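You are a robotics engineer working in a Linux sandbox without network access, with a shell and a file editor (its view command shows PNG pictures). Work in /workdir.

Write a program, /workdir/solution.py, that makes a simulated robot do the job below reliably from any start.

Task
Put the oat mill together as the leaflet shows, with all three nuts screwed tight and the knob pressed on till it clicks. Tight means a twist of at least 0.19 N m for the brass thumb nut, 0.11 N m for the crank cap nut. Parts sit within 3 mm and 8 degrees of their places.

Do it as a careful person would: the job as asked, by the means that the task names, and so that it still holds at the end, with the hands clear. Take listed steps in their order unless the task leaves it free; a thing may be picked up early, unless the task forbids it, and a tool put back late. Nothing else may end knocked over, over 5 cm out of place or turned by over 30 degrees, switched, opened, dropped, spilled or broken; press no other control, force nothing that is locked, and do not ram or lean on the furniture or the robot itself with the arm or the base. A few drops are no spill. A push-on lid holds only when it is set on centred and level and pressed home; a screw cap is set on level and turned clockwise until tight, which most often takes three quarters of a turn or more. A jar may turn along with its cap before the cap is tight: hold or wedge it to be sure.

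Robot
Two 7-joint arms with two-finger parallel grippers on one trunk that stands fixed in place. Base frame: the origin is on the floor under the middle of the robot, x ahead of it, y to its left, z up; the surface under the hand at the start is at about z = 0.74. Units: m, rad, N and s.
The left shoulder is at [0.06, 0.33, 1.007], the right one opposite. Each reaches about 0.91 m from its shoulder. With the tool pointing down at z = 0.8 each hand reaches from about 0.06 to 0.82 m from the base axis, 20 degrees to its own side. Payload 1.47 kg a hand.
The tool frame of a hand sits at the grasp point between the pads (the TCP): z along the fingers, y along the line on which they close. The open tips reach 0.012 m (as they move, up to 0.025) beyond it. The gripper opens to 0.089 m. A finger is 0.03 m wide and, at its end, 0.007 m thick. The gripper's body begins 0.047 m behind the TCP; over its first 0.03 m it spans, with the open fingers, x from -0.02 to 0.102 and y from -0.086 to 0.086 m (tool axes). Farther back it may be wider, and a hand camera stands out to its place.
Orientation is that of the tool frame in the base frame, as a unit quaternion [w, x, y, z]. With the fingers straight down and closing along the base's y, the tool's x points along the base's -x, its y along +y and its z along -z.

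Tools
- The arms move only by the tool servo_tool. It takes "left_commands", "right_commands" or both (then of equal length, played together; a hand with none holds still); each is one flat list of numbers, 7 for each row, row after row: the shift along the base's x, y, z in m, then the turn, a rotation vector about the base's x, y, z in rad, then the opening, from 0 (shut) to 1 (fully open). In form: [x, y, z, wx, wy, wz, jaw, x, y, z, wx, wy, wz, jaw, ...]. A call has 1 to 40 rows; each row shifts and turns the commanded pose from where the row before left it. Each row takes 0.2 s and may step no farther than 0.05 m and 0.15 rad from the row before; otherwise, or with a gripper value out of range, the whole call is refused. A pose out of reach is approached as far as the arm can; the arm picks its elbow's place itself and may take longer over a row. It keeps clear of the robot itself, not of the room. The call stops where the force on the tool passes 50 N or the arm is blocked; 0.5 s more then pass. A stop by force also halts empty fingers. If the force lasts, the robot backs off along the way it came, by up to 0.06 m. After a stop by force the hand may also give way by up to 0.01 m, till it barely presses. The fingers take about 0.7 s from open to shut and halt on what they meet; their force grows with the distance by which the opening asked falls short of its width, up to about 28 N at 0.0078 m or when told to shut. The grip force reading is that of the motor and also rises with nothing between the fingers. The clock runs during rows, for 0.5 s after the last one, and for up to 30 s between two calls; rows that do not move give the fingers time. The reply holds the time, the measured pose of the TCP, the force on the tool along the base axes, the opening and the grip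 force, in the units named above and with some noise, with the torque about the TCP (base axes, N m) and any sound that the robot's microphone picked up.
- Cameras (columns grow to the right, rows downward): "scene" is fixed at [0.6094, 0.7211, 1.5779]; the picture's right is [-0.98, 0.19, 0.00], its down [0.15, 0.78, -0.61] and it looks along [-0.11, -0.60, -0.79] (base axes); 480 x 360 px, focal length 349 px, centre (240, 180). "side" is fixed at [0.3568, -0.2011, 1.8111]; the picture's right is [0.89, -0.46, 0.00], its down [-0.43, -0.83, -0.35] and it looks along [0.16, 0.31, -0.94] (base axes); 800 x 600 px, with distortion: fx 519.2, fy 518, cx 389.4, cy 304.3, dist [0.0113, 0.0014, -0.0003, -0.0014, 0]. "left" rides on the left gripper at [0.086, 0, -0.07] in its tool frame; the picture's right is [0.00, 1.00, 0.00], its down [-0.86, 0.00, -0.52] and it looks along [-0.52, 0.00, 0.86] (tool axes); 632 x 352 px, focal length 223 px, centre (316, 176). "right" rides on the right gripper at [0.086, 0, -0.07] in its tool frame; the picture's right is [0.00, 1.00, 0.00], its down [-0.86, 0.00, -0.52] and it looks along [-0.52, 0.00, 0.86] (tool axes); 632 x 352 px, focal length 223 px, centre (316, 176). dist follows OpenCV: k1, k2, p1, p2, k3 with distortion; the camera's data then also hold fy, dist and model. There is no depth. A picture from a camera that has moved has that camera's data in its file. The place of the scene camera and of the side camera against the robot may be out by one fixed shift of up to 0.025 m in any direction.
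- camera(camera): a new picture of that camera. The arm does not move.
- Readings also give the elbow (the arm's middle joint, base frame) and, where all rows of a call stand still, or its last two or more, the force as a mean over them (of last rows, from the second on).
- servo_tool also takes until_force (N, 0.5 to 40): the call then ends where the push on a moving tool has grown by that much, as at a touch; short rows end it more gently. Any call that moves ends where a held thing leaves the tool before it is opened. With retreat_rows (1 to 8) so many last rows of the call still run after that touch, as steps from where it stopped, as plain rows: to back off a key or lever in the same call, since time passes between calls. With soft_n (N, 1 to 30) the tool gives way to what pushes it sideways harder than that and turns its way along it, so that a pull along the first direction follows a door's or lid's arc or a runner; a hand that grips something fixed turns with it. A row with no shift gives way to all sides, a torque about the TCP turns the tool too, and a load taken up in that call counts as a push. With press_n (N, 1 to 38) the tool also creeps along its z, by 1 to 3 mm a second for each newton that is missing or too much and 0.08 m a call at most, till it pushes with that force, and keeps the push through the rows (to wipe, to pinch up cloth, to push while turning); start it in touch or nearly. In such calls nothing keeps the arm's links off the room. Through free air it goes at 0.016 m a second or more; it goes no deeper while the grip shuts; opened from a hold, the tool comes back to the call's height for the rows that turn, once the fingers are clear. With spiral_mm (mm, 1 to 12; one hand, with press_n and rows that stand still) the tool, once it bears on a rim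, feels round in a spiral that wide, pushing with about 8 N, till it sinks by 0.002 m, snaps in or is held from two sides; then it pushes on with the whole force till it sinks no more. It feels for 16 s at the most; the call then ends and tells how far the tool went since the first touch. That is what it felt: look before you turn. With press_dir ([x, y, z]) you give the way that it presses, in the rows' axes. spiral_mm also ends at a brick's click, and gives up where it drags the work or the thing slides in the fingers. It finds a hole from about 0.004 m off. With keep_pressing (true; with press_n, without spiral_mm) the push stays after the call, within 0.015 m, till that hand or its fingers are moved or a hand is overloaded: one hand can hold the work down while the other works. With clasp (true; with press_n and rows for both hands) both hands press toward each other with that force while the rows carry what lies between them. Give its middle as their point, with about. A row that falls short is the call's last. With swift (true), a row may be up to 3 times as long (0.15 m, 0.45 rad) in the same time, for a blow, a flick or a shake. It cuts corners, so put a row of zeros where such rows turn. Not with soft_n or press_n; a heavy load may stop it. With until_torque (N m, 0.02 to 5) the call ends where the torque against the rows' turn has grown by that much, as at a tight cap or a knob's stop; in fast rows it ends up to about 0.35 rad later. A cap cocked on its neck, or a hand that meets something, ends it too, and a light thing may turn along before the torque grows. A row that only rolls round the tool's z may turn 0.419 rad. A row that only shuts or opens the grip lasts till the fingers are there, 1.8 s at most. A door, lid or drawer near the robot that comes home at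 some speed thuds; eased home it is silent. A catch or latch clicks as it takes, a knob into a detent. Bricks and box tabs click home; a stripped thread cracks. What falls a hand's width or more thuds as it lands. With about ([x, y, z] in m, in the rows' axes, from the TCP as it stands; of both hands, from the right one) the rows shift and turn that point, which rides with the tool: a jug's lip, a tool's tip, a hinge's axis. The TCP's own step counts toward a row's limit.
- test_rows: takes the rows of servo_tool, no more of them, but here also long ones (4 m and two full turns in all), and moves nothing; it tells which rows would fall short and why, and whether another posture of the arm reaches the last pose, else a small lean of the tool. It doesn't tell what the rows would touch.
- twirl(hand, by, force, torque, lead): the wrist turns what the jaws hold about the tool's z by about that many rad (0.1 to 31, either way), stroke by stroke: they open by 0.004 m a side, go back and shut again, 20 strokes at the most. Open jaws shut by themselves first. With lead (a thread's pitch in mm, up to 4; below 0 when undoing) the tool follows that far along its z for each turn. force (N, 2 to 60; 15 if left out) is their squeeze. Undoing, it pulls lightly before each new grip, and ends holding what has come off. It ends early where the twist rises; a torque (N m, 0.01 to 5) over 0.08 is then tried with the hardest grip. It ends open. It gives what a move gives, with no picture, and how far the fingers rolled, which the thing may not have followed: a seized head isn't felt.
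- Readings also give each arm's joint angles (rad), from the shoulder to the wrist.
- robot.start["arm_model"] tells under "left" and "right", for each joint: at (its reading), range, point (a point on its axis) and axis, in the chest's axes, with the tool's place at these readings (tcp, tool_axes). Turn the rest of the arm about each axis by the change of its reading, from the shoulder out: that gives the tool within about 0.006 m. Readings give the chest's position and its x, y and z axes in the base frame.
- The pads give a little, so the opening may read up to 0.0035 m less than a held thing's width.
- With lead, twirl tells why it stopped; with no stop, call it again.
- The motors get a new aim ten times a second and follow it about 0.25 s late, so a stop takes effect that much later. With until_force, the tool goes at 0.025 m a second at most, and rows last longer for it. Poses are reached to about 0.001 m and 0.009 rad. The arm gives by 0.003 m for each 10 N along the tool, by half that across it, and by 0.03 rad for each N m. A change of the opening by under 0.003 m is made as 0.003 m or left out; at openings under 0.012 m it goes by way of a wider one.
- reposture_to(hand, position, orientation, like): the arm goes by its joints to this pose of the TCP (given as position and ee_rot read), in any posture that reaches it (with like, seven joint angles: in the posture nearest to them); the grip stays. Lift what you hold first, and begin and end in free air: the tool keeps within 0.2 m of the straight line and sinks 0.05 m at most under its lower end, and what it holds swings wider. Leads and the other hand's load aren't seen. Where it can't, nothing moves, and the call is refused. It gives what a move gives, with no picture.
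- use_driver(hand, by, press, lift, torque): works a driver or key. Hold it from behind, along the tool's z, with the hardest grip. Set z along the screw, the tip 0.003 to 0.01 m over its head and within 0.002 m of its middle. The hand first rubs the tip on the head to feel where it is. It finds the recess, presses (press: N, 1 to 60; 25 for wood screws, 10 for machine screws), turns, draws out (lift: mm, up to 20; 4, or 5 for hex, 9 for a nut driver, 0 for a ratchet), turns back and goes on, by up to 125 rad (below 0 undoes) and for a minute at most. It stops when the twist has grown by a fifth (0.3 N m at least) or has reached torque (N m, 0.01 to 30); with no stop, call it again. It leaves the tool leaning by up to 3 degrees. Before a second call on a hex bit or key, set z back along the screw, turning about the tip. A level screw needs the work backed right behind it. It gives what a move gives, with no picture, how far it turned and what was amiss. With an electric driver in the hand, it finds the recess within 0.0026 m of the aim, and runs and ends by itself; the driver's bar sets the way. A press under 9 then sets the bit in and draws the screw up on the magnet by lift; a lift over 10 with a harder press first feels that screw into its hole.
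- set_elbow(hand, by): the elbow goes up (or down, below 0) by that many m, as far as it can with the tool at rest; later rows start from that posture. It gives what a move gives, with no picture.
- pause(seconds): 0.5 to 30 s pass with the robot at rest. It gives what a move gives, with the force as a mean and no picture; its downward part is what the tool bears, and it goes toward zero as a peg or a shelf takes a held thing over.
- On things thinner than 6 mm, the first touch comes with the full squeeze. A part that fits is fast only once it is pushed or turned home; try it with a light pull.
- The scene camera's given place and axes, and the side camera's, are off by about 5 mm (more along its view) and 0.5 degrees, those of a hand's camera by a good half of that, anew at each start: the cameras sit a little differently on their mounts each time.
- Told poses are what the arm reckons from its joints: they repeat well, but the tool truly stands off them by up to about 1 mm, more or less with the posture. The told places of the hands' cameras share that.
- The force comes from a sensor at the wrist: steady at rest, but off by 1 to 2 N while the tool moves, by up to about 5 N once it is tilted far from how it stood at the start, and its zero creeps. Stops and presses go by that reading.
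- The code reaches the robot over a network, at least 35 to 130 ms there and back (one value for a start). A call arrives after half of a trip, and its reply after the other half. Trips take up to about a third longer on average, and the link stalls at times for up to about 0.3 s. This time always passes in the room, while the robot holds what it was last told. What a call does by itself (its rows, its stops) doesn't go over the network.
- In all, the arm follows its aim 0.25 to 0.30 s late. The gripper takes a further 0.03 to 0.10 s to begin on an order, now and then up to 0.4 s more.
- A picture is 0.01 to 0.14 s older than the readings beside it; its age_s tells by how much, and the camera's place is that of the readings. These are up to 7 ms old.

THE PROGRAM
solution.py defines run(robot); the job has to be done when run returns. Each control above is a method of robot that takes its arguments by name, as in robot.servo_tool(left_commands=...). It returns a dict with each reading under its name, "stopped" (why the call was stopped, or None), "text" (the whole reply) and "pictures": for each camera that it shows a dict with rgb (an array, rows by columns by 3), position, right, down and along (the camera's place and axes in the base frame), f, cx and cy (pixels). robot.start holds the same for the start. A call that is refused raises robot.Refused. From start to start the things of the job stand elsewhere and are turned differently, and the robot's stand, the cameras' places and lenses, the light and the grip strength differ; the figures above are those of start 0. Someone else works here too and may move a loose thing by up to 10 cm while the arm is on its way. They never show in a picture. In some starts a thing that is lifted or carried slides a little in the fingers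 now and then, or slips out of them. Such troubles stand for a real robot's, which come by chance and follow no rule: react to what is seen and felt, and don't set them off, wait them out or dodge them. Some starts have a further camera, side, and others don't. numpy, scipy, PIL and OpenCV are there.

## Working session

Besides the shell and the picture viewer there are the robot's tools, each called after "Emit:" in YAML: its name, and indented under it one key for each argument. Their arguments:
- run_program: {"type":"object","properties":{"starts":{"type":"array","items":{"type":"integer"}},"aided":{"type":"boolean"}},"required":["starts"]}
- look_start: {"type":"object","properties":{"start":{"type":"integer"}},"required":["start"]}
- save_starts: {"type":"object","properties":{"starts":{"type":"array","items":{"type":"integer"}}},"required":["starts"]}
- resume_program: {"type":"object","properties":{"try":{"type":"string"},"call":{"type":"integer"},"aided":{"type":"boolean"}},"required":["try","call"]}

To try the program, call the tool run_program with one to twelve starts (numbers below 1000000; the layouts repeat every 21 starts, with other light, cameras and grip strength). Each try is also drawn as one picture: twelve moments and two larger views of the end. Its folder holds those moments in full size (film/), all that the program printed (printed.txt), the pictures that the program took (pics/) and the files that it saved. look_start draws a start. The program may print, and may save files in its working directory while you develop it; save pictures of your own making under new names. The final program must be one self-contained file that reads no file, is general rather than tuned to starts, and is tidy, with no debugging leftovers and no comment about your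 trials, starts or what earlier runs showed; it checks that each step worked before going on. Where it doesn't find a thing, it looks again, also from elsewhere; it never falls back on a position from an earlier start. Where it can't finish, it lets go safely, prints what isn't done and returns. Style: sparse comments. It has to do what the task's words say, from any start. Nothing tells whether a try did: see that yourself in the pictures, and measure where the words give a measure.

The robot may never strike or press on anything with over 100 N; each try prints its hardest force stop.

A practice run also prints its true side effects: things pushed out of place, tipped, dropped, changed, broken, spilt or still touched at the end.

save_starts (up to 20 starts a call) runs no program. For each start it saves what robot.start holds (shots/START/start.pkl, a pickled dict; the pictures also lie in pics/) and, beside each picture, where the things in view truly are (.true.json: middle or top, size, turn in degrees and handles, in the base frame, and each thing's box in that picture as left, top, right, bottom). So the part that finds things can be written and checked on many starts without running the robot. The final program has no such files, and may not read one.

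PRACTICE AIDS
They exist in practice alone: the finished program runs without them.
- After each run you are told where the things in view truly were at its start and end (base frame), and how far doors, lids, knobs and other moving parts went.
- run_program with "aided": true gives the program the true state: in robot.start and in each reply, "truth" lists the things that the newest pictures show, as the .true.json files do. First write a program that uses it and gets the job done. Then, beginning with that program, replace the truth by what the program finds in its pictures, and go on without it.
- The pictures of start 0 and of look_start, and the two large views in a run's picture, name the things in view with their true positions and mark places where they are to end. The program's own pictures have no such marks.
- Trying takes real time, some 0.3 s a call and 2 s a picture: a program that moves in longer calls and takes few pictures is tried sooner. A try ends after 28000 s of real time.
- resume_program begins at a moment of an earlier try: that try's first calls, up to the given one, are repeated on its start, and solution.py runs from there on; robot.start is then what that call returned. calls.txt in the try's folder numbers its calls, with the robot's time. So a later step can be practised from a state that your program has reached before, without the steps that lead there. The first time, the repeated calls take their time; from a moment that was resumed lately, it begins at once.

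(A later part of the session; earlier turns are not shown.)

```bash
cd /workdir; cat src/35_calibrate.py src/40_kin.py src/41_arm.py src/50_bench.py
```

```text
def features(view):
    """Directions in the camera's frame and unit descriptors of the picture's marked spots."""
    sift = cv2.SIFT_create(1500, contrastThreshold=0.015, enable_precise_upscale=True)
    keys, descriptors = sift.detectAndCompute(cv2.cvtColor(view.rgb, cv2.COLOR_RGB2GRAY), cv2.erode(view.free, np.ones((13, 13))))
    if not keys:
        return np.zeros((0, 3)), np.zeros((0, 128), np.float32)
    return view.rays(np.array([key.pt for key in keys])) @ view.pose[:3, :3], unit(np.sqrt(descriptors))


def matches(views, found, slack):
    """Pairs of features that look alike and whose rays miss each other by less than slack pixels."""
    pairs, rays = [], []
    for i, j in itertools.combinations([k for k, entry in enumerate(found) if len(entry[0]) > 2], 2):
        a, b = views[i].pose, views[j].pose
        if norm((b - a)[:3, 3]) < 0.02:
            continue
        u, v = found[i][0] @ a[:3, :3].T, found[j][0] @ b[:3, :3].T
        miss = np.float32(unit(np.cross((b - a)[:3, 3], u))) @ np.float32(v.T)
        alike = np.where(abs(miss) < slack / views[i].picture["f"], found[i][1] @ found[j][1].T, 0)
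        rows, best = np.arange(len(u)), alike.argmax(1)
        first, mutual = alike[rows, best], alike.argmax(0)[best] == rows
        alike[rows, best] = 0
        good = mutual & (first > 0.88) & (1 - first < 0.6 * (1 - alike.max(1)))
        pairs += [(i, j)] * good.sum()
        rays.append(np.stack([found[i][0][good], found[j][0][best[good]]], 1))
    return np.array(pairs), np.concatenate(rays)


def calibrate(views):
    """Finds how the camera truly sits, from the open fingers and from shared features; returns those as points."""
    camera, told = views[0].camera, np.array([view.told for view in views])
    found = [features(view) for view in views]
    blend = View(dict(views[0].picture, rgb=np.mean([view.rgb for view in views], 0)), camera, FULL_OPENING).from_tool()
    outline, tangents = finger_outline(FULL_OPENING)

    def error(x):
        return frame(x[:3] * MM, rot(x[3:] * DEG))

    def sights(x):
        T = (told @ error(x))[pairs]
        return T[:, 0, :3, 3], T[:, 1, :3, 3], *np.einsum("nkij,nkj->kni", T[..., :3, :3], rays)

    def misses(x):
        a, b, u, v = sights(x)
        first, second = np.cross(b - a, u), np.cross(b - a, v)
        return views[0].picture["f"] * dot(first, v) / np.hypot(norm(first), norm(second))

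    def residuals(x):
        return np.r_[misses(x), np.tile(dot(pixels(blend.picture, blend.told @ error(x), outline) - seen, normals), weight)]

    x = np.zeros(6)
    for slack, scale, weight in ((12, 1.5, 0), (6, 3, 40), (3, 0.5, 40), (2, 0.25, 40)):
        pairs, rays = matches(views, found, slack)
        if len(pairs) < 100:
            raise Trouble("the pictures have too little in common")
        at = blend.pixels(outline)
        normals = unit(blend.pixels(outline + MM * tangents) - at) @ [[0, 1], [-1, 0]]
        seen = at + normals * blend.offsets(at, normals, slack)[0][:, None]
        x = least_squares(residuals, x, loss="cauchy", f_scale=scale, x_scale=[1, 1, 1, 0.1, 0.1, 0.1]).x
        camera.error = error(x)
    a, b, u, v = sights(x)
    normal = np.cross(u, v)
    depth = dot(np.cross(b - a, v), normal) / np.maximum(dot(normal, normal), 1e-9)
    return (a + depth[:, None] * u)[(abs(misses(x)) < 0.4) & (norm(normal) > 0.2) & (depth > 0.05)]


# Arms

class Kinematics:
    """Closed-form postures of one arm with its elbow up, worked out from the robot's own arm model."""

    def __init__(self, model, chest):
        T, points, axes = np.eye(4), [], []
        for point, axis, angle in zip(model["point"], model["axis"], model["at"]):
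            points.append(apply(T, point))
            axes.append(T[:3, :3] @ axis)
            T = T @ turned(np.eye(4), -angle * unit(np.array(axis)), np.array(point))
        self.signs = np.sign(np.sum(axes, axis=1))
        self.limits = np.array(model["range"])
        self.shoulder = points[0] + chest
        self.upper, self.fore = points[3] - points[0], points[4] - points[3]
        self.hand = apply(T, model["tcp"]) - points[4]
        self.mount = np.round(T[:3, :3] @ np.array(model["tool_axes"]).T)

    def solve(self, T, swivel=0.0):
        """Joint angles for the tool poses T, and the reach that is left over."""
        R, z = T[:, :3, :3], T[:, :3, 2]
        heel = T[:, :3, 3] - self.hand[2] * z - self.shoulder
        a, b = norm(self.upper), norm(self.fore)
        straight = np.arccos(self.upper @ self.fore / (a * b))
        along = unit(heel * [1, 1, 0]) - 0.5 * EZ
        for _ in range(5):
            wrist = heel + self.hand[0] * unit(along - dot(along, z)[:, None] * z)
            span, out = norm(wrist), unit(wrist)
            elbow = straight + np.arccos(np.clip((span ** 2 - a * a - b * b) / (2 * a * b), -1, 1))
            bend = rot(elbow[:, None] * EY)
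            local = unit(self.upper + bend @ self.fore)
            side = unit(np.cross(EZ, out))
            side = side * np.cos(swivel) + np.cross(out, side) * np.sin(swivel)
            shoulder = (np.stack([out, side, np.cross(out, side)], 2)
                        @ np.stack([local, EY + 0 * local, np.cross(local, EY)], 1))
            along = (shoulder @ bend)[:, :, 2]
        first = self.euler(shoulder)
        flip = abs(first[:, 2]) > np.pi / 2
        first[flip] = wrap(first[flip] * [1, -1, 1] + [np.pi, 0, np.pi])
        last = self.euler((shoulder @ bend).transpose(0, 2, 1) @ R @ self.mount.T)
        return np.c_[first, elbow, last] * self.signs, a + b - span

    def tool(self, joints):
        R = list(itertools.accumulate((rot(q[:, None] * axis) for q, axis in zip((joints * self.signs).T, [EZ, EY] * 4)), np.matmul))
        return frame(self.shoulder + R[2] @ self.upper + R[3] @ self.fore + R[5] @ self.hand, R[6] @ self.mount)

    @staticmethod
    def euler(R):
        return np.c_[bearing(R[:, :, 2]), lean(R), np.arctan2(R[:, 2, 1], -R[:, 2, 0])]


SWIVEL = -0.25
PARKING = (0.3, 0.04, 0.08)


def upright_tool(p, yaw):
    """Tool pointing down, with its camera standing out toward the bearing yaw."""
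    return frame(p, spin(yaw + np.pi)[..., :3, :3] @ DOWN)


class Arm:
    def __init__(self, robot, side):
        self.robot, self.side = robot, side
        self.sign = 1 if side == "left" else -1
        self.kinematics = Kinematics(robot.start["arm_model"][side], np.array(robot.start["chest position"]))
        self.shoulder = self.kinematics.shoulder
        self.parking = upright_tool(self.shoulder + PARKING, 0)
        self.camera = Camera()
        self.jaw = FULL_OPENING
        self.held = self.grip = self.tracing = self.lost = None
        self.steadying = False
        self.heard = ""
        self.read(robot.start)
        self.aim = self.pose

    def read(self, reply):
        def value(name):
            return reply[f"{self.side}_{name}"]

        self.pose = frame(value("position"), Rotation.from_quat(np.roll(value("ee_rot"), -1)).as_matrix())
        self.width, self.joints = value("width"), np.array(value("joint angles"))
        self.force = np.array(value("contact_force"))
        self.heard += str(reply.get("heard") or "")

    def call(self, control, **arguments):
        """Works one of the robot's controls and returns why it stopped short, if it did."""
        try:
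            reply = getattr(self.robot, control)(**arguments)
        except self.robot.Refused as refusal:
            raise Refusal(f"the robot refused a move ({refusal})") from refusal
        self.read(reply)
        stopped = reply["stopped"] or ""
        if self.held and ("left the tool" in stopped or self.width < self.grip.width / 3):
            self.lost, self.held, self.aim = self.load, None, self.pose
            raise Trouble(f"the {self.lost.shape.name} slipped out of the fingers")
        return stopped

    @property
    def load(self):
        return Thing(self.held.shape, self.pose @ self.held.pose)

    def boxes(self):
        boxes = hand_boxes(self.width)
        return np.r_[boxes, [[self.held.skin.min(0), self.held.skin.max(0)]]] if self.held else boxes

    def skin(self):
        grids = [np.stack(np.meshgrid(*np.linspace(low, high, 6).T), -1).reshape(-1, 3) for low, high in self.boxes()]
        return apply(self.pose, np.concatenate(grids))

    def posture(self, T):
        return self.kinematics.solve(T[None], SWIVEL)[0][0]

    def strain(self, Ts):
        """How awkward each tool pose is for the arm; infinite where it is out of reach."""
        q, spare = self.kinematics.solve(Ts, SWIVEL)
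        low, high = self.kinematics.limits.T
        room = np.min(np.c_[q - low, high - q, q[:, 5], 2.25 - abs(q[:, 4])], axis=1)
        cost = (1 - spare / 0.02).clip(0) + (1 - room / 0.6).clip(0) + (np.pi - lean(Ts)) ** 2
        to_other = apply_all(Ts, np.array([0 * EZ, -0.25 * EZ])) - (self.shoulder * [1, -1, 1] + PARKING)
        return np.where((spare > 2 * MM) & (room > 0.2) & (norm(to_other[..., :2]).min(1) > 0.2), cost, np.inf)

    def reaches(self, Ts):
        return np.isfinite(self.strain(Ts))

    def drawn_in(self, T):
        """T, or the nearest pose within reach on the way from it to the shoulder."""
        inward = unit((self.shoulder - T[:3, 3]) * [1, 1, 0])
        Ts = shifted(T, np.arange(0, 0.2, 0.01)[:, None] * inward)
        return Ts[np.argmax(self.reaches(Ts))]

    def sweep(self, A, B):
        """The tool's poses while the joints go evenly from A to B."""
        a, b = self.joints if is_near(A, self.aim, MM) else self.posture(A), self.posture(B)
        return self.kinematics.tool(np.linspace(a, b, 3 + int(norm((A - B)[:3, 3]) / 0.02 + abs(a - b).max() / 0.12)))

    def follow(self, poses, **options):
        """Moves through the poses and returns why the arm stopped short, if it did."""
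        poses = np.concatenate([self.aim[None], poses])
        steps = np.c_[np.diff(poses[:, :3, 3], axis=0), rotvec(poses[1:] @ inv(poses[:-1]))]
        rows = np.c_[steps, np.full(len(steps), self.jaw / FULL_OPENING)]
        for first in range(0, len(rows), 40):
            stopped = self.call("servo_tool", **{f"{self.side}_commands": rows[first:first + 40].ravel().tolist()}, **options)
            if stopped:
                break
        if "row's line" in stopped:
            way = unit((poses[-1] - poses[0])[:3, 3])
            self.aim = shifted(self.aim, way * dot(way, (self.pose - self.aim)[:3, 3]))
        else:
            self.aim = self.pose if stopped or "press_n" in options else poses[-1]
        return stopped

    def move(self, T, step=0.025, rest=1, **options):
        return self.follow([*line(self.aim, T, step), *[T] * rest], **options)

    def settle(self, T, twist=0.02, **options):
        """Goes to a pose close by in a small detour over it, since the arm ignores very short moves."""
        return self.follow([*line(self.aim, shifted(turned(T, twist * EZ, self.load.centre), 1.6 * MM * EZ), 6 * MM), T], **options)

    def rest(self, rows=3, **options):
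        return self.follow([self.aim] * rows, **options)

    def open(self, width):
        self.jaw = min(width, FULL_OPENING)
        if abs(self.jaw - self.width) > 1.5 * MM:
            self.rest()

    def reposture(self, T, joints=None, splits=3):
        """Goes to T by the joints, in shorter legs where the way bends more than the robot allows."""
        joints = self.posture(T) if joints is None else joints
        way = self.kinematics.tool(np.linspace(self.joints, joints, 9))
        at = way[:, :3, 3]
        bow, sag = norm(at - np.linspace(at[0], at[-1], 9)).max(), at[[0, -1], 2].min() - at[:, 2].min()
        if bow < 0.17 and sag < 0.04:
            with contextlib.suppress(Refusal):
                stopped = self.call("reposture_to", hand=self.side, position=T[:3, 3].tolist(), like=joints.tolist(),
                                    orientation=np.roll(Rotation.from_matrix(T[:3, :3]).as_quat(), 1).tolist())
                self.aim = self.pose if stopped else T
                return stopped
        if not splits:
            raise Refusal("the arm finds no way")
        return self.reposture(way[4], (self.joints + joints) / 2, splits - 1) or self.reposture(T, joints, splits - 1)

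    def look(self):
        picture = self.robot.camera(camera=self.side)["pictures"][self.side]
        self.camera.mounts.append(inv(self.pose) @ told_pose(picture))
        return View(picture, self.camera, self.width, [self.load] if self.held else ())


# The bench and what stands on it

TABLE_HEIGHT = 0.74
MIDDLE_OF_REACH = (0.55, 0)


def lattice(low, high, cell):
    """Level points in rows along x and columns along y."""
    x, y = np.mgrid[low[0]:high[0]:cell, low[1]:high[1]:cell]
    return np.dstack([x, y, 0 * x])


def is_red(rgb):
    r, g, b = np.moveaxis(np.float32(rgb), -1, 0)
    return np.float32((r > 1.45 * g + 5) & (g < 1.25 * b + 5))


def spot_base(pictures):
    """Roughly where the red base stands, or None."""
    points = lattice((0.25, -0.6), (0.95, 0.6), 0.004) + (TABLE_HEIGHT + 0.03) * EZ
    red = sum(is_red(sample(np.uint8(picture["rgb"]), pixels(picture, told_pose(picture), points))) for picture in pictures)
    red = cv2.GaussianBlur(red, (0, 0), 10)
    return points.reshape(-1, 3)[red.argmax()] if red.max() > 0.4 else None


def vote(views, maps, points):
    """Mean at the points of one map for each picture."""
    total = sum(sample(np.float32(np.dstack([values * view.free, view.free])), view.pixels(points)) for view, values in zip(views, maps))
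    return total[..., 0] / (total[..., 1] + 0.1)


def largest(mask):
    labels, count = ndimage.label(ndimage.binary_opening(mask, iterations=2))
    if not count:
        raise Trouble("the bench is not in the pictures")
    return labels == np.bincount(labels.ravel())[1:].argmax() + 1


def find_base(views, near, height):
    points = lattice(near - 0.25, near + 0.25, 0.002) + (height + 19 * MM) * EZ
    red = points[largest(vote(views, [is_red(view.smooth) for view in views], points) > 0.5)]
    along = np.linalg.eigh(np.cov(red.T))[1][:, 2]
    pose = frame(np.r_[red.mean(0)[:2], height], spin(bearing(-along * np.sign(along[1]))))
    return Thing(BASE, refine(BASE, pose, views, leeway((10, 10, 2), (0.01, 0.01, 5))))


def find_board(views, base):
    spots = apply(base.pose, lattice((-0.12, -0.12), (0.12, 0.12), 0.004).reshape(-1, 3))
    _, pose = max(scan(BOARD, spin(np.arange(-6, 7) * DEG) @ base.pose, spots + BOARD.centre, views[::2]), key=lambda entry: entry[0])
    pose = refine(BOARD, pose, views, leeway((5, 5, 0.1), (0.01, 0.01, 1)))
    ways = [[Thing(shape, T @ frame((x * MM, y * MM, 0))) for shape, x, y in FIXTURES] for T in (pose, pose @ spin(np.pi))]
    return Thing(BOARD, pose), max(ways, key=lambda things: sum(agreement(thing.shape, thing.pose, views) for thing in things))


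def find_leaflet(points, table):
    """The leaflet on its stand, from the feature points that lie over the table."""
    slope = np.arctan2(*CARD.box[1, :2])
    ways = heading(np.arange(0, 360, 0.5) * DEG)
    feet = ways @ points.T - (points[:, 2] - table) * np.tan(slope)
    counts = np.array([np.histogram(row, 1000, (-2, 2))[0] for row in feet])
    best, foot = np.unravel_index(ndimage.uniform_filter1d(counts, 2, axis=1).argmax(), counts.shape)
    on_card = abs(feet[best] - (foot * 0.004 - 2)) < 0.004
    if on_card.sum() < 150:
        return []
    back, across = ways[best], np.cross(ways[best], EZ)
    middle = np.median(feet[best, on_card]) * back + np.percentile(points[on_card] @ across, [0.5, 99.5]).mean() * across
    return [Thing(CARD, frame(middle + table * EZ, np.c_[back, EZ, across]))]


class Bench:
    def __init__(self, views, cloud, near):
        counts, levels = np.histogram(cloud[:, 2], 80, (TABLE_HEIGHT - 0.04, TABLE_HEIGHT + 0.04))
        peaks = levels[np.argsort(-counts * (counts == ndimage.maximum_filter1d(counts, 7)))[:3]]
        self.base = max((find_base(views, near, height) for height in peaks), key=lambda base: agreement(BASE, base.pose, views))
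        self.board, self.fixtures = find_board(views, self.base)
        self.table = self.board.pose[2, 3] + BOARD.box[0, 2]
        self.threads = [Thing(shape, self.base.pose) for shape in THREADS.values()]
        self.loose, self.fitted = [], []

        local = lattice((-1, -0.5), (1, 0.6), 0.005) + BOARD.box[0, 2] * EZ
        points = apply(self.board.pose, local)
        self.extent = BOARD.box[:, :2] * 1.25
        tints = [self.tints(view) for view in views]
        green = vote(views, [norm(tint[..., ::2]) < 0.06 for tint in tints], points) > 0.5
        floor = vote(views, [tint @ [1, -0.1, -1] for tint in tints], points)
        top = local[largest(green | self.on_board(points, 0.01))]
        self.extent = np.array([top.min(0), top.max(0)])[:, :2]
        self.leaflet = find_leaflet(cloud[self.on_table(cloud) & (cloud[:, 2] > self.table + 0.03)], self.table)
        self.scenery = np.concatenate([apply(self.board.pose, BOARD.creases), *self.walls(local[..., 0], floor)])

    def walls(self, across, floor):
        """A side of the table counts as walled unless the wooden floor shows beyond it."""
        for edge in self.extent[:, 0]:
            beyond = floor[(abs(across - 1.15 * edge) < 0.05) & (floor != 0)]
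            if 4 * (beyond > 0.06).sum() <= len(beyond):
                wall = np.roll(lattice((-0.6, 0), (0.5, 0.6), 0.02), 1, -1).reshape(-1, 3)
                forearm_room = 0.06 * (wall[:, 2:] > 0.25)
                yield apply(self.board.pose, wall + (edge - np.sign(edge) * forearm_room) * EX)

    def tints(self, view):
        """Redness, brightness and blueness of each pixel, as logarithms and against the table round the board."""
        points = apply(self.board.pose, lattice(BOARD.box[0] - 0.1, BOARD.box[1] + 0.1, 0.005))
        at = view.pixels(points[self.on_table(points) & ~self.on_board(points, 0.015)])
        shades = np.log(view.smooth + 8)
        shades[..., ::2] -= shades[..., 1:2]
        table = sample(shades, at)[sample(view.free, at) > 0]
        if len(table) > 500:
            view.camera.table_shade = np.median(table, axis=0)
        return shades - view.camera.table_shade

    def on_table(self, points, rim=0.0):
        local = (points - self.board.pose[:3, 3]) @ self.board.pose[:3, :2]
        return ((local > self.extent[0] - rim) & (local < self.extent[1] + rim)).all(-1)

    def on_board(self, points, rim=0.0):
        local = abs((points - self.board.pose[:3, 3]) @ self.board.pose[:3, :2])
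        return (local[..., 0] < BOARD.box[1, 0] + rim) & (local[..., 1] < BOARD.box[1, 1] + rim)

    def ground(self, points, rim=0.0):
        return self.table - BOARD.box[0, 2] * self.on_board(points, rim)

    def levelled(self, shape, T):
        """The pose set square on the ground, if it is nearly so and nothing can be propping the shape up."""
        if shape in REVERSIBLE and lean(T) > np.pi / 2:
            T = reversed_pose(shape, T)
        flat = turned(T, swing(T[:3, 2], EZ), apply(T, shape.centre))
        foot = apply(flat, shape.creases[shape.creases[:, 2] < MM])
        level = np.median(self.ground(foot))
        if lean(T) > min(12 * DEG, 3 * MM / shape.box[1, 0]) or abs(flat[2, 3] - level) > 3 * MM or shape in (CRANK, AXLE):
            return T
        return shifted(flat, (level - flat[2, 3]) * EZ)

    def is_taken(self, thing):
        """Whether a known part fills much of the same room."""
        for other in self.loose + self.fitted:
            local = apply(inv(other.pose) @ thing.pose, thing.shape.bulk)
            if ((local > other.shape.box[0] - MM) & (local < other.shape.box[1] + MM)).all(1).mean() > 0.35:
                return True
        return False

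    def free_spots(self, radius, count):
        """Level places with room round them, as near to the mill as may be."""
        spots = apply(self.board.pose, lattice(*self.extent, 0.01).reshape(-1, 3))
        level = self.on_board(spots, -radius) | ~self.on_board(spots, radius + 0.02)
        spots = spots[level & self.on_table(spots, -radius - 0.04)]
        spots[:, 2] = self.ground(spots)
        points = self.obstacles()
        room = cKDTree(points[points[:, 2] > self.table + 0.011, :2]).query(spots[:, :2])[0] - radius
        merits = np.minimum(room, 0.05) - 0.12 * norm(spots - apply(self.base.pose, -0.12 * EY)) - (room < 0.012)
        for _ in range(count):
            spot = spots[merits.argmax()]
            merits[norm(spots - spot) < 0.12] -= 0.5
            yield spot

    def things(self, without=None):
        return [thing for thing in (self.base, *self.fixtures, *self.leaflet, *self.fitted, *self.loose) if thing is not without]

    def around(self, thing, distance=0.06):
        return [other for other in self.things(thing) if norm(other.skin - thing.centre).min() < distance + thing.shape.radius]

    def obstacles(self, without=None):
        return np.concatenate([self.scenery] + [thing.skin for thing in self.things(without)])

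    def gaps(self, Ts, boxes, points, enough):
        """Clearance of the boxes at each pose; the ground is known well and needs half as much."""
        corners = apply_all(Ts, box_corners(boxes))
        gaps = np.minimum(2 * (corners[..., 2] - self.ground(corners, MM)).min(1), enough)
        above = gaps > 0
        gaps[above] = np.minimum(gaps[above], box_gaps(Ts[above], boxes, points, enough))
        return gaps
```

```bash
cd /workdir; cat src/60_find.py src/70_plan.py
```

```text
# Finding parts

CELL = 3 * MM

Look = collections.namedtuple("Look", "tints edges filled")
LOOKS = {DECK: Look((0.18, 0.01, -0.17), 0.49, 0.75),
         BRIDGE: Look((0.19, -0.01, -0.18), 0.58, 0.7),
         NUT: Look((0.27, -0.35, -0.75), 0.52, 1),
         KNOB: Look((0.36, -0.63, -0.18), 0.6, 0.95),
         RING: Look((0.11, -0.82, 0.04), 0.58, 0.95),
         CAP: Look((0.14, -0.88, 0.03), 0.75, 1),
         POST: Look((0.16, -1.01, -0.03), 0.68, 0.9),
         CUP: Look((0.12, -0.12, -0.04), 0.46, 0.55),
         SIEVE: Look((0.07, -0.31, 0.07), 0.44, 0.85),
         AXLE: Look((0.1, -0.05, 0.01), 0.35, 0.65),
         CRANK: Look((0.08, -0.16, 0.06), 0.36, 0.8),
         CONE: Look((0.07, 0.08, 0.06), 0.4, 0.55),
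         HOPPER: Look((0.05, 0.04, 0.04), 0.29, 0.3)}
ROUNDS = ((2, 0.9), (4, 0.9), (9, 0.85), (16, 0.7))
NUDGES = np.array(list(itertools.product((-2, 2), (-2, 2), (-3, 3)))) * MM

Sighting = collections.namedtuple("Sighting", "rating thing")


def by_rating(entry):
    return entry[0]


def clearness(shape, T, views, others=()):
    return agreement(shape, T, views, others) / LOOKS[shape].edges


def likeness(shape, tints):
    usual = np.array(LOOKS[shape].tints)
    return 1 / (1 + norm((tints - usual) / ([0.1, 0.3, 0.1] + 0.25 * abs(usual))) ** 4)


def scan(shape, turns, spots, views, ground=None):
    """For each turn of the shape, its best match with the pictures when its middle is at one of the spots."""
    middle = spots.mean(0)
    for R in turns:
        T = frame(middle, R) @ frame(-shape.centre)
        shifts = spots - middle
        if ground:
            low = apply(T, shape.hull)
            low = low[low[:, 2] < low[:, 2].min() + 0.01]
            shifts[:, 2] = (ground(low + shifts[:, None]) - low[:, 2]).max(1)
            lift = shifts[:, 2].mean() * EZ
            T, shifts = shifted(T, lift), shifts - lift
        total, count = np.zeros(len(spots)), 10
        for view in views:
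            points, _, normals, _ = view.edges(shape, T)
            if len(points):
                every = slice(None, None, 1 + len(points) // 70)
                grain = sample(view.soft_grain, view.pixels(points[every] + shifts[:, None]))
                weights = balanced(normals[every], np.ones(grain.shape[1]))
                total += grain.reshape(len(spots), -1) @ (weights[:, None] * doubled(normals[every])).ravel()
                count += weights.sum()
        yield total.max() / count, shifted(T, shifts[total.argmax()])


def oddness(bench, view):
    """How far each pixel's colour is from that of the bare board or table behind it, and where that can be told."""
    height, width = view.free.shape
    rays = view.rays(np.mgrid[:width, :height].T.reshape(-1, 2)).reshape(height, width, 3)
    behind = view.eye + rays * ((bench.board.pose[2, 3] - view.eye[2]) / np.minimum(rays[..., 2:], -1e-3))
    known = bench.on_table(behind, -0.01) & (view.free > 0) & (rays[..., 2] < -0.4)
    level = known.copy()
    for card in bench.leaflet:
        at = view.pixels(card.skin)
        at = at[(abs(at) < 900).all(1)]
        if len(at):
            level &= cv2.fillConvexPoly(np.ones_like(view.free), cv2.convexHull(np.int32(at)), 0) > 0
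    tints = bench.tints(view) * np.float32([12, 3.5, 10])
    odd = np.ones((height, width), np.float32)
    known &= level | (tints[..., 1] < -0.7)
    for part in (level & bench.on_board(behind), level & ~bench.on_board(behind)):
        if part.sum() < 2000:
            known &= ~part
            continue
        bare = np.median(tints[part], axis=0)
        for tolerance in (1.5, 0.6):
            weight = np.float32(part * (np.exp(-(norm(tints - bare) / tolerance) ** 2) + 1e-3))[..., None]
            blend = cv2.blur(cv2.blur(np.dstack([tints * weight, weight]), (71, 71)), (71, 71))
            bare = blend[..., :3] / np.maximum(blend[..., 3:], 1e-9)
        odd[part] = norm(tints - bare)[part]
    return np.dstack([np.minimum(cv2.blur(odd, (3, 3)), 1), np.float32(known)])


@functools.lru_cache(None)
def attitudes(shape):
    """Turns in which the shape may rest: about upright, lying or upside down, and propped up."""
    step = min(0.35, (4 if shape is AXLE else 7) * MM / shape.radius)
    if shape.long:
        rolls, pitches = np.arange(-180, 180, 22.5) * DEG, (0, 14 * DEG) if shape is CRANK else (0,)
        angles = itertools.product(spread(0, shape.period, 0.7 * step), pitches, rolls)
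    else:
        tilts = np.array([0, 92]) * DEG if shape is AXLE else np.linspace(0, np.pi, 1 + 2 * round(np.pi / 2 / step))
        angles = [(yaw, tilt, 0) for tilt in tilts for yaw in spread(0, 2 * np.pi, step / (np.sin(tilt) + 1e-6))]
    turns = Rotation.from_euler("ZYX", list(angles)).as_matrix()
    turns = turns[lean(turns) < (91 if shape in REVERSIBLE else 181) * DEG]
    kinds = np.where(lean(turns) < 32 * DEG, 0, np.where(abs(wrap(lean(turns), np.pi / 2)) < 15 * DEG, 1, 2))
    return [turns[kinds == kind] for kind in np.unique(kinds)]


def best_views(views, point, count):
    """The nearest pictures of the point, from different sides."""
    views = [view for view in views if view.shows(point + 0.012 * np.r_[np.eye(3), -np.eye(3)]).all()]
    ways = np.array([view.eye - point for view in views]).reshape(-1, 3)
    costs, chosen = norm(ways), []
    for _ in range(min(count, len(views))):
        k = costs.argmin()
        chosen.append(views[k])
        costs *= 1 + np.exp(-(norm(unit(ways) - unit(ways[k])) / 0.3) ** 2)
        costs[k] = np.inf
    return chosen


def aligned(shape, T, views, others=()):
    """The pose slid along a slender part and turned about a keyed one until its ends, lugs or flats match best."""
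    def best(options):
        return max(T @ options, key=lambda option: agreement(shape, option, views, others))

    if shape.long or shape is AXLE:
        T = best(frame(np.arange(-12, 13, 1.5)[:, None] * MM * (EX if shape.long else EZ)))
    if shape.period and not shape.long:
        T = best(spin(np.arange(0, shape.period, 4 * DEG)))
    return T


class Search:
    """Looks for parts where the pictures show something of their colour that no known thing explains."""

    def __init__(self, bench, views, focus=None):
        self.bench, self.views, self.focus = bench, views, focus
        self.odd = [oddness(bench, view) for view in views]
        self.tints = [bench.tints(view) for view in views]
        self.spots = lattice((0.15, -0.75), (1, 0.75), CELL)
        self.spots[..., 2] = bench.ground(self.spots)
        self.layers = [self.probe(self.spots + height * MM * EZ) for height in (7, 18)]
        self.tried = {}

    def probe(self, points):
        """How much the points stand out in all pictures that show them, their colour, and how far to trust that."""
        at = [view.pixels(points) for view in self.views]
        odd, known = np.moveaxis(list(map(sample, self.odd, at)), -1, 0)
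        known = known + 1e-6
        tints = sum(sample(image, where) * weight[..., None] for image, where, weight in zip(self.tints, at, known))
        count = known.sum(0)
        return count / (known / (odd + 0.05)).sum(0), tints / count[..., None], count / (count + 2)

    def unexplained(self, rim):
        mask = np.ones(self.spots.shape[:2], np.uint8)
        for thing in self.bench.things():
            if thing.shape is not PEG:
                cells = np.int32((thing.skin - self.spots[0, 0])[:, 1::-1] / CELL + 0.5)
                cv2.fillConvexPoly(mask, cv2.convexHull(np.ascontiguousarray(cells)), 0)
        return ndimage.distance_transform_edt(mask) * CELL > rim

    def strangers(self):
        """Points that cover the bulky things which are no part of the mill."""
        filled, _, trust = self.layers[1]
        bulky = ndimage.binary_opening((filled * trust > 0.65) & self.unexplained(0.02), iterations=11)
        return thin_out(np.concatenate([self.spots[bulky] + height * EZ for height in (0.015, 0.04)]), 0.01)

    def rate(self, shape, T, views, others):
        """About one where the pictures show the shape at this pose."""
        filled, _, trust = self.probe(apply(T, shape.hull - MM * unit(shape.hull - shape.centre)))
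        filled = np.percentile(filled[trust > 0.3], 20) if (trust > 0.3).any() else 0
        colour = likeness(shape, np.median(self.probe(apply(T, shape.bulk))[1], axis=0))
        return clearness(shape, T, views, others) * min(1, filled / LOOKS[shape].filled) * min(1, 0.45 + colour)

    def match(self, shape, turns, spots):
        middle = spots.mean(0) + 0.015 * EZ
        views = best_views(self.views, middle, 10)
        if len(views) < 2:
            return Sighting(0, None)
        others = self.bench.around(Thing(shape, frame(middle)), 0.08)
        guesses = []
        for _, T in sorted(scan(shape, turns, spots, views[:4], self.bench.ground), key=lambda entry: -entry[0]):
            if len(guesses) < 2 + len(turns) ** 0.35 and all(norm(apply(T - other, shape.hull)).max() > 9 * MM for other in guesses):
                guesses.append(T)
        fits = [refine(shape, T, views, leeway((6, 6, 2), 10), (3, 2, 1.5, 1), others) for T in guesses]
        T = max(fits, key=lambda T: self.rate(shape, T, views, others))
        ways = [T] if shape in REVERSIBLE else [T, reversed_pose(shape, T)]
        fits = [refine(shape, aligned(shape, T, views, others), views, leeway(2, 5), (2, 1.5, 1), others) for T in ways]
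        doubt = 0.3 if self.focus is None else 0.05
        T = max(fits, key=lambda T: support(shape, T, views, others) @ [1, -0.12] * (1 - doubt * (lean(T) > 135 * DEG)))
        rating = self.rate(shape, T, views, others)
        for nudge in NUDGES:
            if 0.25 < rating < 0.95:
                other = shifted(turned(T, nudge[2] / shape.radius * EZ, apply(T, shape.centre)), nudge * [1, 1, 0])
                other = refine(shape, other, views, leeway((3, 3, 1), 5), (2, 1.5, 1), others)
                rating, T = max((rating, T), (self.rate(shape, other, views, others), other), key=by_rating)
        return Sighting(rating * (not self.bench.is_taken(Thing(shape, T))), Thing(shape, T))

    def leads(self, shape):
        """Kinds of attitude and spots at which to try the shape, the likeliest first."""
        promise = np.max([filled * trust * likeness(shape, tints) for filled, tints, trust in self.layers], axis=0)
        promise = cv2.GaussianBlur(promise * self.unexplained(3 * MM), (0, 0), 0.6 * shape.box[1, 1] / CELL)
        if shape.long or shape is AXLE:
            offsets = lattice([-shape.radius] * 2, [shape.radius] * 2, CELL)
            bars = [np.float32((abs(offsets @ way) < CELL) & (norm(offsets) < shape.radius)) for way in heading(circle(20) / 2)]
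            promise = np.max([cv2.filter2D(promise, -1, bar / bar.sum()) for bar in bars], axis=0)
        leads = [(0, 0, self.bench.fixtures[0].pose[None, :3, 3])] if shape is AXLE else []
        for rank in range(1, 15):
            peak = self.focus if rank == 1 and self.focus is not None else self.spots.reshape(-1, 3)[promise.argmax()]
            distance = norm((self.spots - peak)[..., :2])
            distance -= distance.min()
            promise[distance < 12 * MM + 0.5 * shape.radius] = 0
            leads += [(rank * (1, 1.5, 4.5)[kind], kind, self.spots[distance < (16 if kind else 12) * MM + 0.3 * shape.radius])
                      for kind in range(len(attitudes(shape)))]
        return [lead[1:] for lead in sorted(leads, key=lambda lead: lead[0])]

    def is_sure(self, sighting):
        """Anything but a plain, upright part has to be seen from near by."""
        near = self.focus is not None and norm((sighting.thing.centre - self.focus)[:2]) < 0.06
        return near or (sighting.rating > 0.85 and lean(sighting.thing.pose) < 20 * DEG)

    def accept(self, thing):
        self.bench.loose.append(Thing(thing.shape, self.bench.levelled(thing.shape, thing.pose)))
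        for key, (rating, other) in self.tried.items():
            if rating and self.bench.is_taken(other):
                self.tried[key] = Sighting(0, None)

    def find(self, shapes):
        """Adds the shapes that it is sure of to the bench's loose things, and returns sightings of the rest."""
        missing = sorted(shapes, key=list(LOOKS).index)
        for tries, least in ROUNDS:
            for shape in list(missing):
                for kind, spots in self.leads(shape)[:tries]:
                    key = shape, kind, spots.tobytes()
                    if key not in self.tried and not any(map(self.is_sure, self.sightings(shape, 0.9))):
                        self.tried[key] = self.match(shape, attitudes(shape)[kind], spots)
                for sighting in filter(self.is_sure, self.sightings(shape, least)[:missing.count(shape)]):
                    self.accept(sighting.thing)
                    missing.remove(shape)
                    break
        return [sighting for shape in set(missing) for sighting in self.sightings(shape, 0.4)]

    def sightings(self, shape, least):
        return sorted((entry for key, entry in self.tried.items() if key[0] is shape and entry.rating > least),
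                      key=by_rating, reverse=True)


# Choosing grasps

PITCHES = np.r_[-35:40:5, 40:100:10] * DEG
ROOMY, TIGHT = 7 * MM, 1.5 * MM
SPREADS = (16 * MM, 7 * MM)
RELEASE = 9 * MM
LIFT = 30 * MM
FAIR = 7.5

Plan = collections.namedtuple("Plan", "cost arm grip grasp spread")


def purchase(grip, grasp):
    """Length in millimetres over which the pads bear on the part."""
    tip = fingertip(grip.width)
    middle = apply(grasp, tip * EZ)[0]
    best = 0
    for x in middle + np.arange(-12, 13, 4) * MM if len(grip.offsets) > 1 else [0]:
        on_pad = apply(inv(grasp), x * EX + spread(grip.low, grip.high, 0.5)[:, None] * EZ * MM)
        inset = np.minimum(15 * MM - abs(on_pad[:, 0]), 19 * MM - abs(tip - 19 * MM - on_pad[:, 2]))
        best = max(best, 0.5 * (inset / (4 * MM)).clip(0, 1).sum())
    return best


@functools.lru_cache(None)
def grasps(grip):
    """Tool poses in the grip's frame with their costs, the best first."""
    found = []
    tip = fingertip(grip.width)
    heights = np.arange(max(grip.low - 5, grip.high - 34), grip.high + 6, 1.5)
    for pitch, x, aside, z in itertools.product(PITCHES, grip.offsets, (0, -4, 4, -8, 8), heights):
        if aside and len(grip.offsets) > 1:
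            continue
        grasp = frame(np.array([x + aside, 0, z]) * MM, DOWN @ rot(pitch * EY)) @ frame(-tip * EZ)
        hold = purchase(grip, grasp)
        if hold > 3:
            weakness = 6 / min(hold, 30) + 5 / (1 + min(purchase(grip, shifted(grasp, 6 * MM * EZ)), 24))
            found.append((weakness + abs(x) / 50 + abs(aside) / 25 + 0.3 * abs(pitch) + 0.2 * (pitch < 0), grasp))
    return sorted(found, key=lambda entry: entry[0])


class Site:
    """Where a hand takes or leaves a part: prices tool poses by reach and by room."""

    def __init__(self, bench, pose, rise, without=None):
        self.bench, self.pose, self.rise = bench, pose, rise
        points = bench.obstacles(without)
        self.points = points[norm(points - pose[:3, 3]) < 0.4]

    def costs(self, arms, Ts, boxes):
        costs = np.array([np.maximum(arm.strain(Ts), arm.strain(shifted(Ts, self.rise * EZ))) for arm in arms])
        possible = np.isfinite(costs).any(0)
        gaps = self.bench.gaps(Ts[possible], boxes, self.points, ROOMY)
        costs[:, possible] += np.where(gaps > TIGHT, 4 * (1 - gaps / ROOMY) ** 3, np.inf)
        return costs

    def choose(self, arms, Ts, boxes):
        """The arm and the index of the tool pose that suit best."""
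        costs = self.costs(arms, Ts, boxes)
        if not np.isfinite(costs).any():
            raise Trouble("the hand cannot get there")
        a, k = np.unravel_index(costs.argmin(), costs.shape)
        return arms[a], k


def plan_grasp(arms, shape, grip, source, target, from_below=False):
    """The best grasp that suits both sites; its cost is infinite if there is none."""
    width, yaws = grip.width, grip.yaws
    fits = abs(wrap(yaws[:, None] - yaws, (shape.period or DEG) if grip is shape.grip else 2 * np.pi)) < DEG
    sides = grip.frame @ spin(yaws) @ turned(np.eye(4), from_below * np.pi * EY, (grip.low + grip.high) / 2 * MM * EZ)
    best = Plan(np.inf, None, grip, None, None)
    for cost, grasp in grasps(grip):
        if cost > best.cost:
            break
        spun = sides @ grasp
        tilts = sum(np.pi - lean(site.pose @ spun).max() for site in (source, target))
        if cost + tilts ** 2 / 2 > best.cost:
            continue
        leaving = target.costs(arms, target.pose @ spun, swept_boxes(width, width + RELEASE))
        costs = cost + np.where(fits, leaving[:, None], np.inf).min(2)
        keep = costs.min(0) < best.cost
        keep[keep] = box_gaps(spun[keep], hand_boxes(width + 3 * MM), shape.skin, MM) > 0
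        spun, costs = spun[keep], costs[:, keep]
        for narrow, opening in enumerate(SPREADS if keep.any() else ()):
            total = costs + 0.5 * narrow + source.costs(arms, source.pose @ spun, swept_boxes(width, width + opening))
            a, k = np.unravel_index(total.argmin(), total.shape)
            if total[a, k] < best.cost:
                best = Plan(total[a, k], arms[a], grip, spun[k], opening)
    return best


def rough_grips(thing):
    """Grips across the thing's middle as it lies; good enough to move it to a better place."""
    ways = heading(circle(5)[:36])
    points = thing.skin - thing.centre
    along, across = points @ ways.T, points @ np.cross(EZ, ways).T
    low, high = (pick(np.where(abs(across) < 0.016, along, np.nan), axis=0) for pick in (np.nanmin, np.nanmax))
    axis = thing.pose[:3, 0 if thing.shape.long else 2]
    for k in round(bearing(axis) / DEG / 5) + np.array([0, 18]):
        width, middle = (high - low)[k % 36], (high + low)[k % 36] / 2
        if width < 0.075:
            at = frame(thing.centre + middle * ways[k % 36], spin(bearing(ways[k % 36])))
            yield Grip(width / MM, -6, 3, (0, 180), at=inv(thing.pose) @ at)


def rests(shape, lying):
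    """Turns in which to set the shape down, upright or on its side."""
    tilt = (90 if lying else 15 if shape is CRANK else 0) * DEG
    return spin(circle(60) if lying else np.arange(0, shape.period or 1, 60 * DEG) + np.pi / 2) @ frame(R=rot(tilt * EY))


def resting_site(bench, thing, spot, turn):
    T = frame(spot, turn) @ frame(-thing.shape.centre)
    return Site(bench, shifted(T, (spot - apply(T, thing.shape.skin).min(0)) * EZ), LIFT, thing)


def plan_fetch(bench, arms, shape, target_without):
    """How to take a loose thing of this shape: the plan, the thing, its pose, and a site if it must be set down first."""
    sources = [(thing, Site(bench, T, LIFT, thing)) for thing in bench.loose if thing.shape is shape
               for T in (thing.pose, reversed_pose(shape, thing.pose))[:1 + (shape in REVERSIBLE and lean(thing.pose) > 1)]]
    best = min(((plan_grasp(arms, shape, shape.grip, source, target_without(thing)), thing, source.pose, None)
                for thing, source in sources), key=lambda option: option[0].cost)
    for thing, source in sources:
        overturned = lean(source.pose) > 115 * DEG
        grip = PIN_GRIP if shape is CRANK and lean(source.pose) > 1 and not overturned else shape.grip
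        moves = [(grip, rests(shape, overturned), overturned)] + [(rough, [source.pose], False) for rough in rough_grips(thing)]
        for grip, turns, from_below in moves:
            if best[0].cost < FAIR or plan_grasp(arms, shape, grip, source, source, from_below).arm is None:
                continue
            for spot in bench.free_spots(shape.radius, 3):
                for site in (resting_site(bench, thing, spot, turn) for turn in turns if best[0].cost >= FAIR):
                    plan = plan_grasp(arms, shape, grip, source, site, from_below)
                    if plan.arm and not from_below:
                        onward = plan_grasp(arms, shape, shape.grip, site, target_without(thing)).cost
                        plan = plan._replace(cost=(FAIR + max(plan.cost, min(onward, 5 * FAIR))) / 2)
                    if plan.cost < best[0].cost - 0.5:
                        best = plan, thing, source.pose, site
                if best[0].cost < 1.5 * FAIR:
                    break
    return best


def upright_axes(pose):
    """Axes in the tool frame: across the held part, along the closing line, and along the part."""
    z = pose[:3, 2]
    x = unit(np.cross(EY, z))
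    return np.c_[x, np.cross(z, x), z]


def squared(grip, pose):
    """The part's pose in the tool frame once the pads have centred and straightened it."""
    pose = pose @ grip.frame
    pads = apply(inv(pose), 0.017 * EZ)
    pivot = apply(pose, [pads[0] * (len(grip.offsets) > 1), 0, np.clip(pads[2], grip.low * MM, grip.high * MM)])
    closing = bearing(pose[1, :3])
    if grip.flat:
        closing -= min(wrap(closing - np.pi / 2 - grip.yaws), key=abs)
    return shifted(turned(pose, swing(pose[:3, :3] @ heading(closing), EY), pivot), -pivot[1] * EY) @ inv(grip.frame)
```

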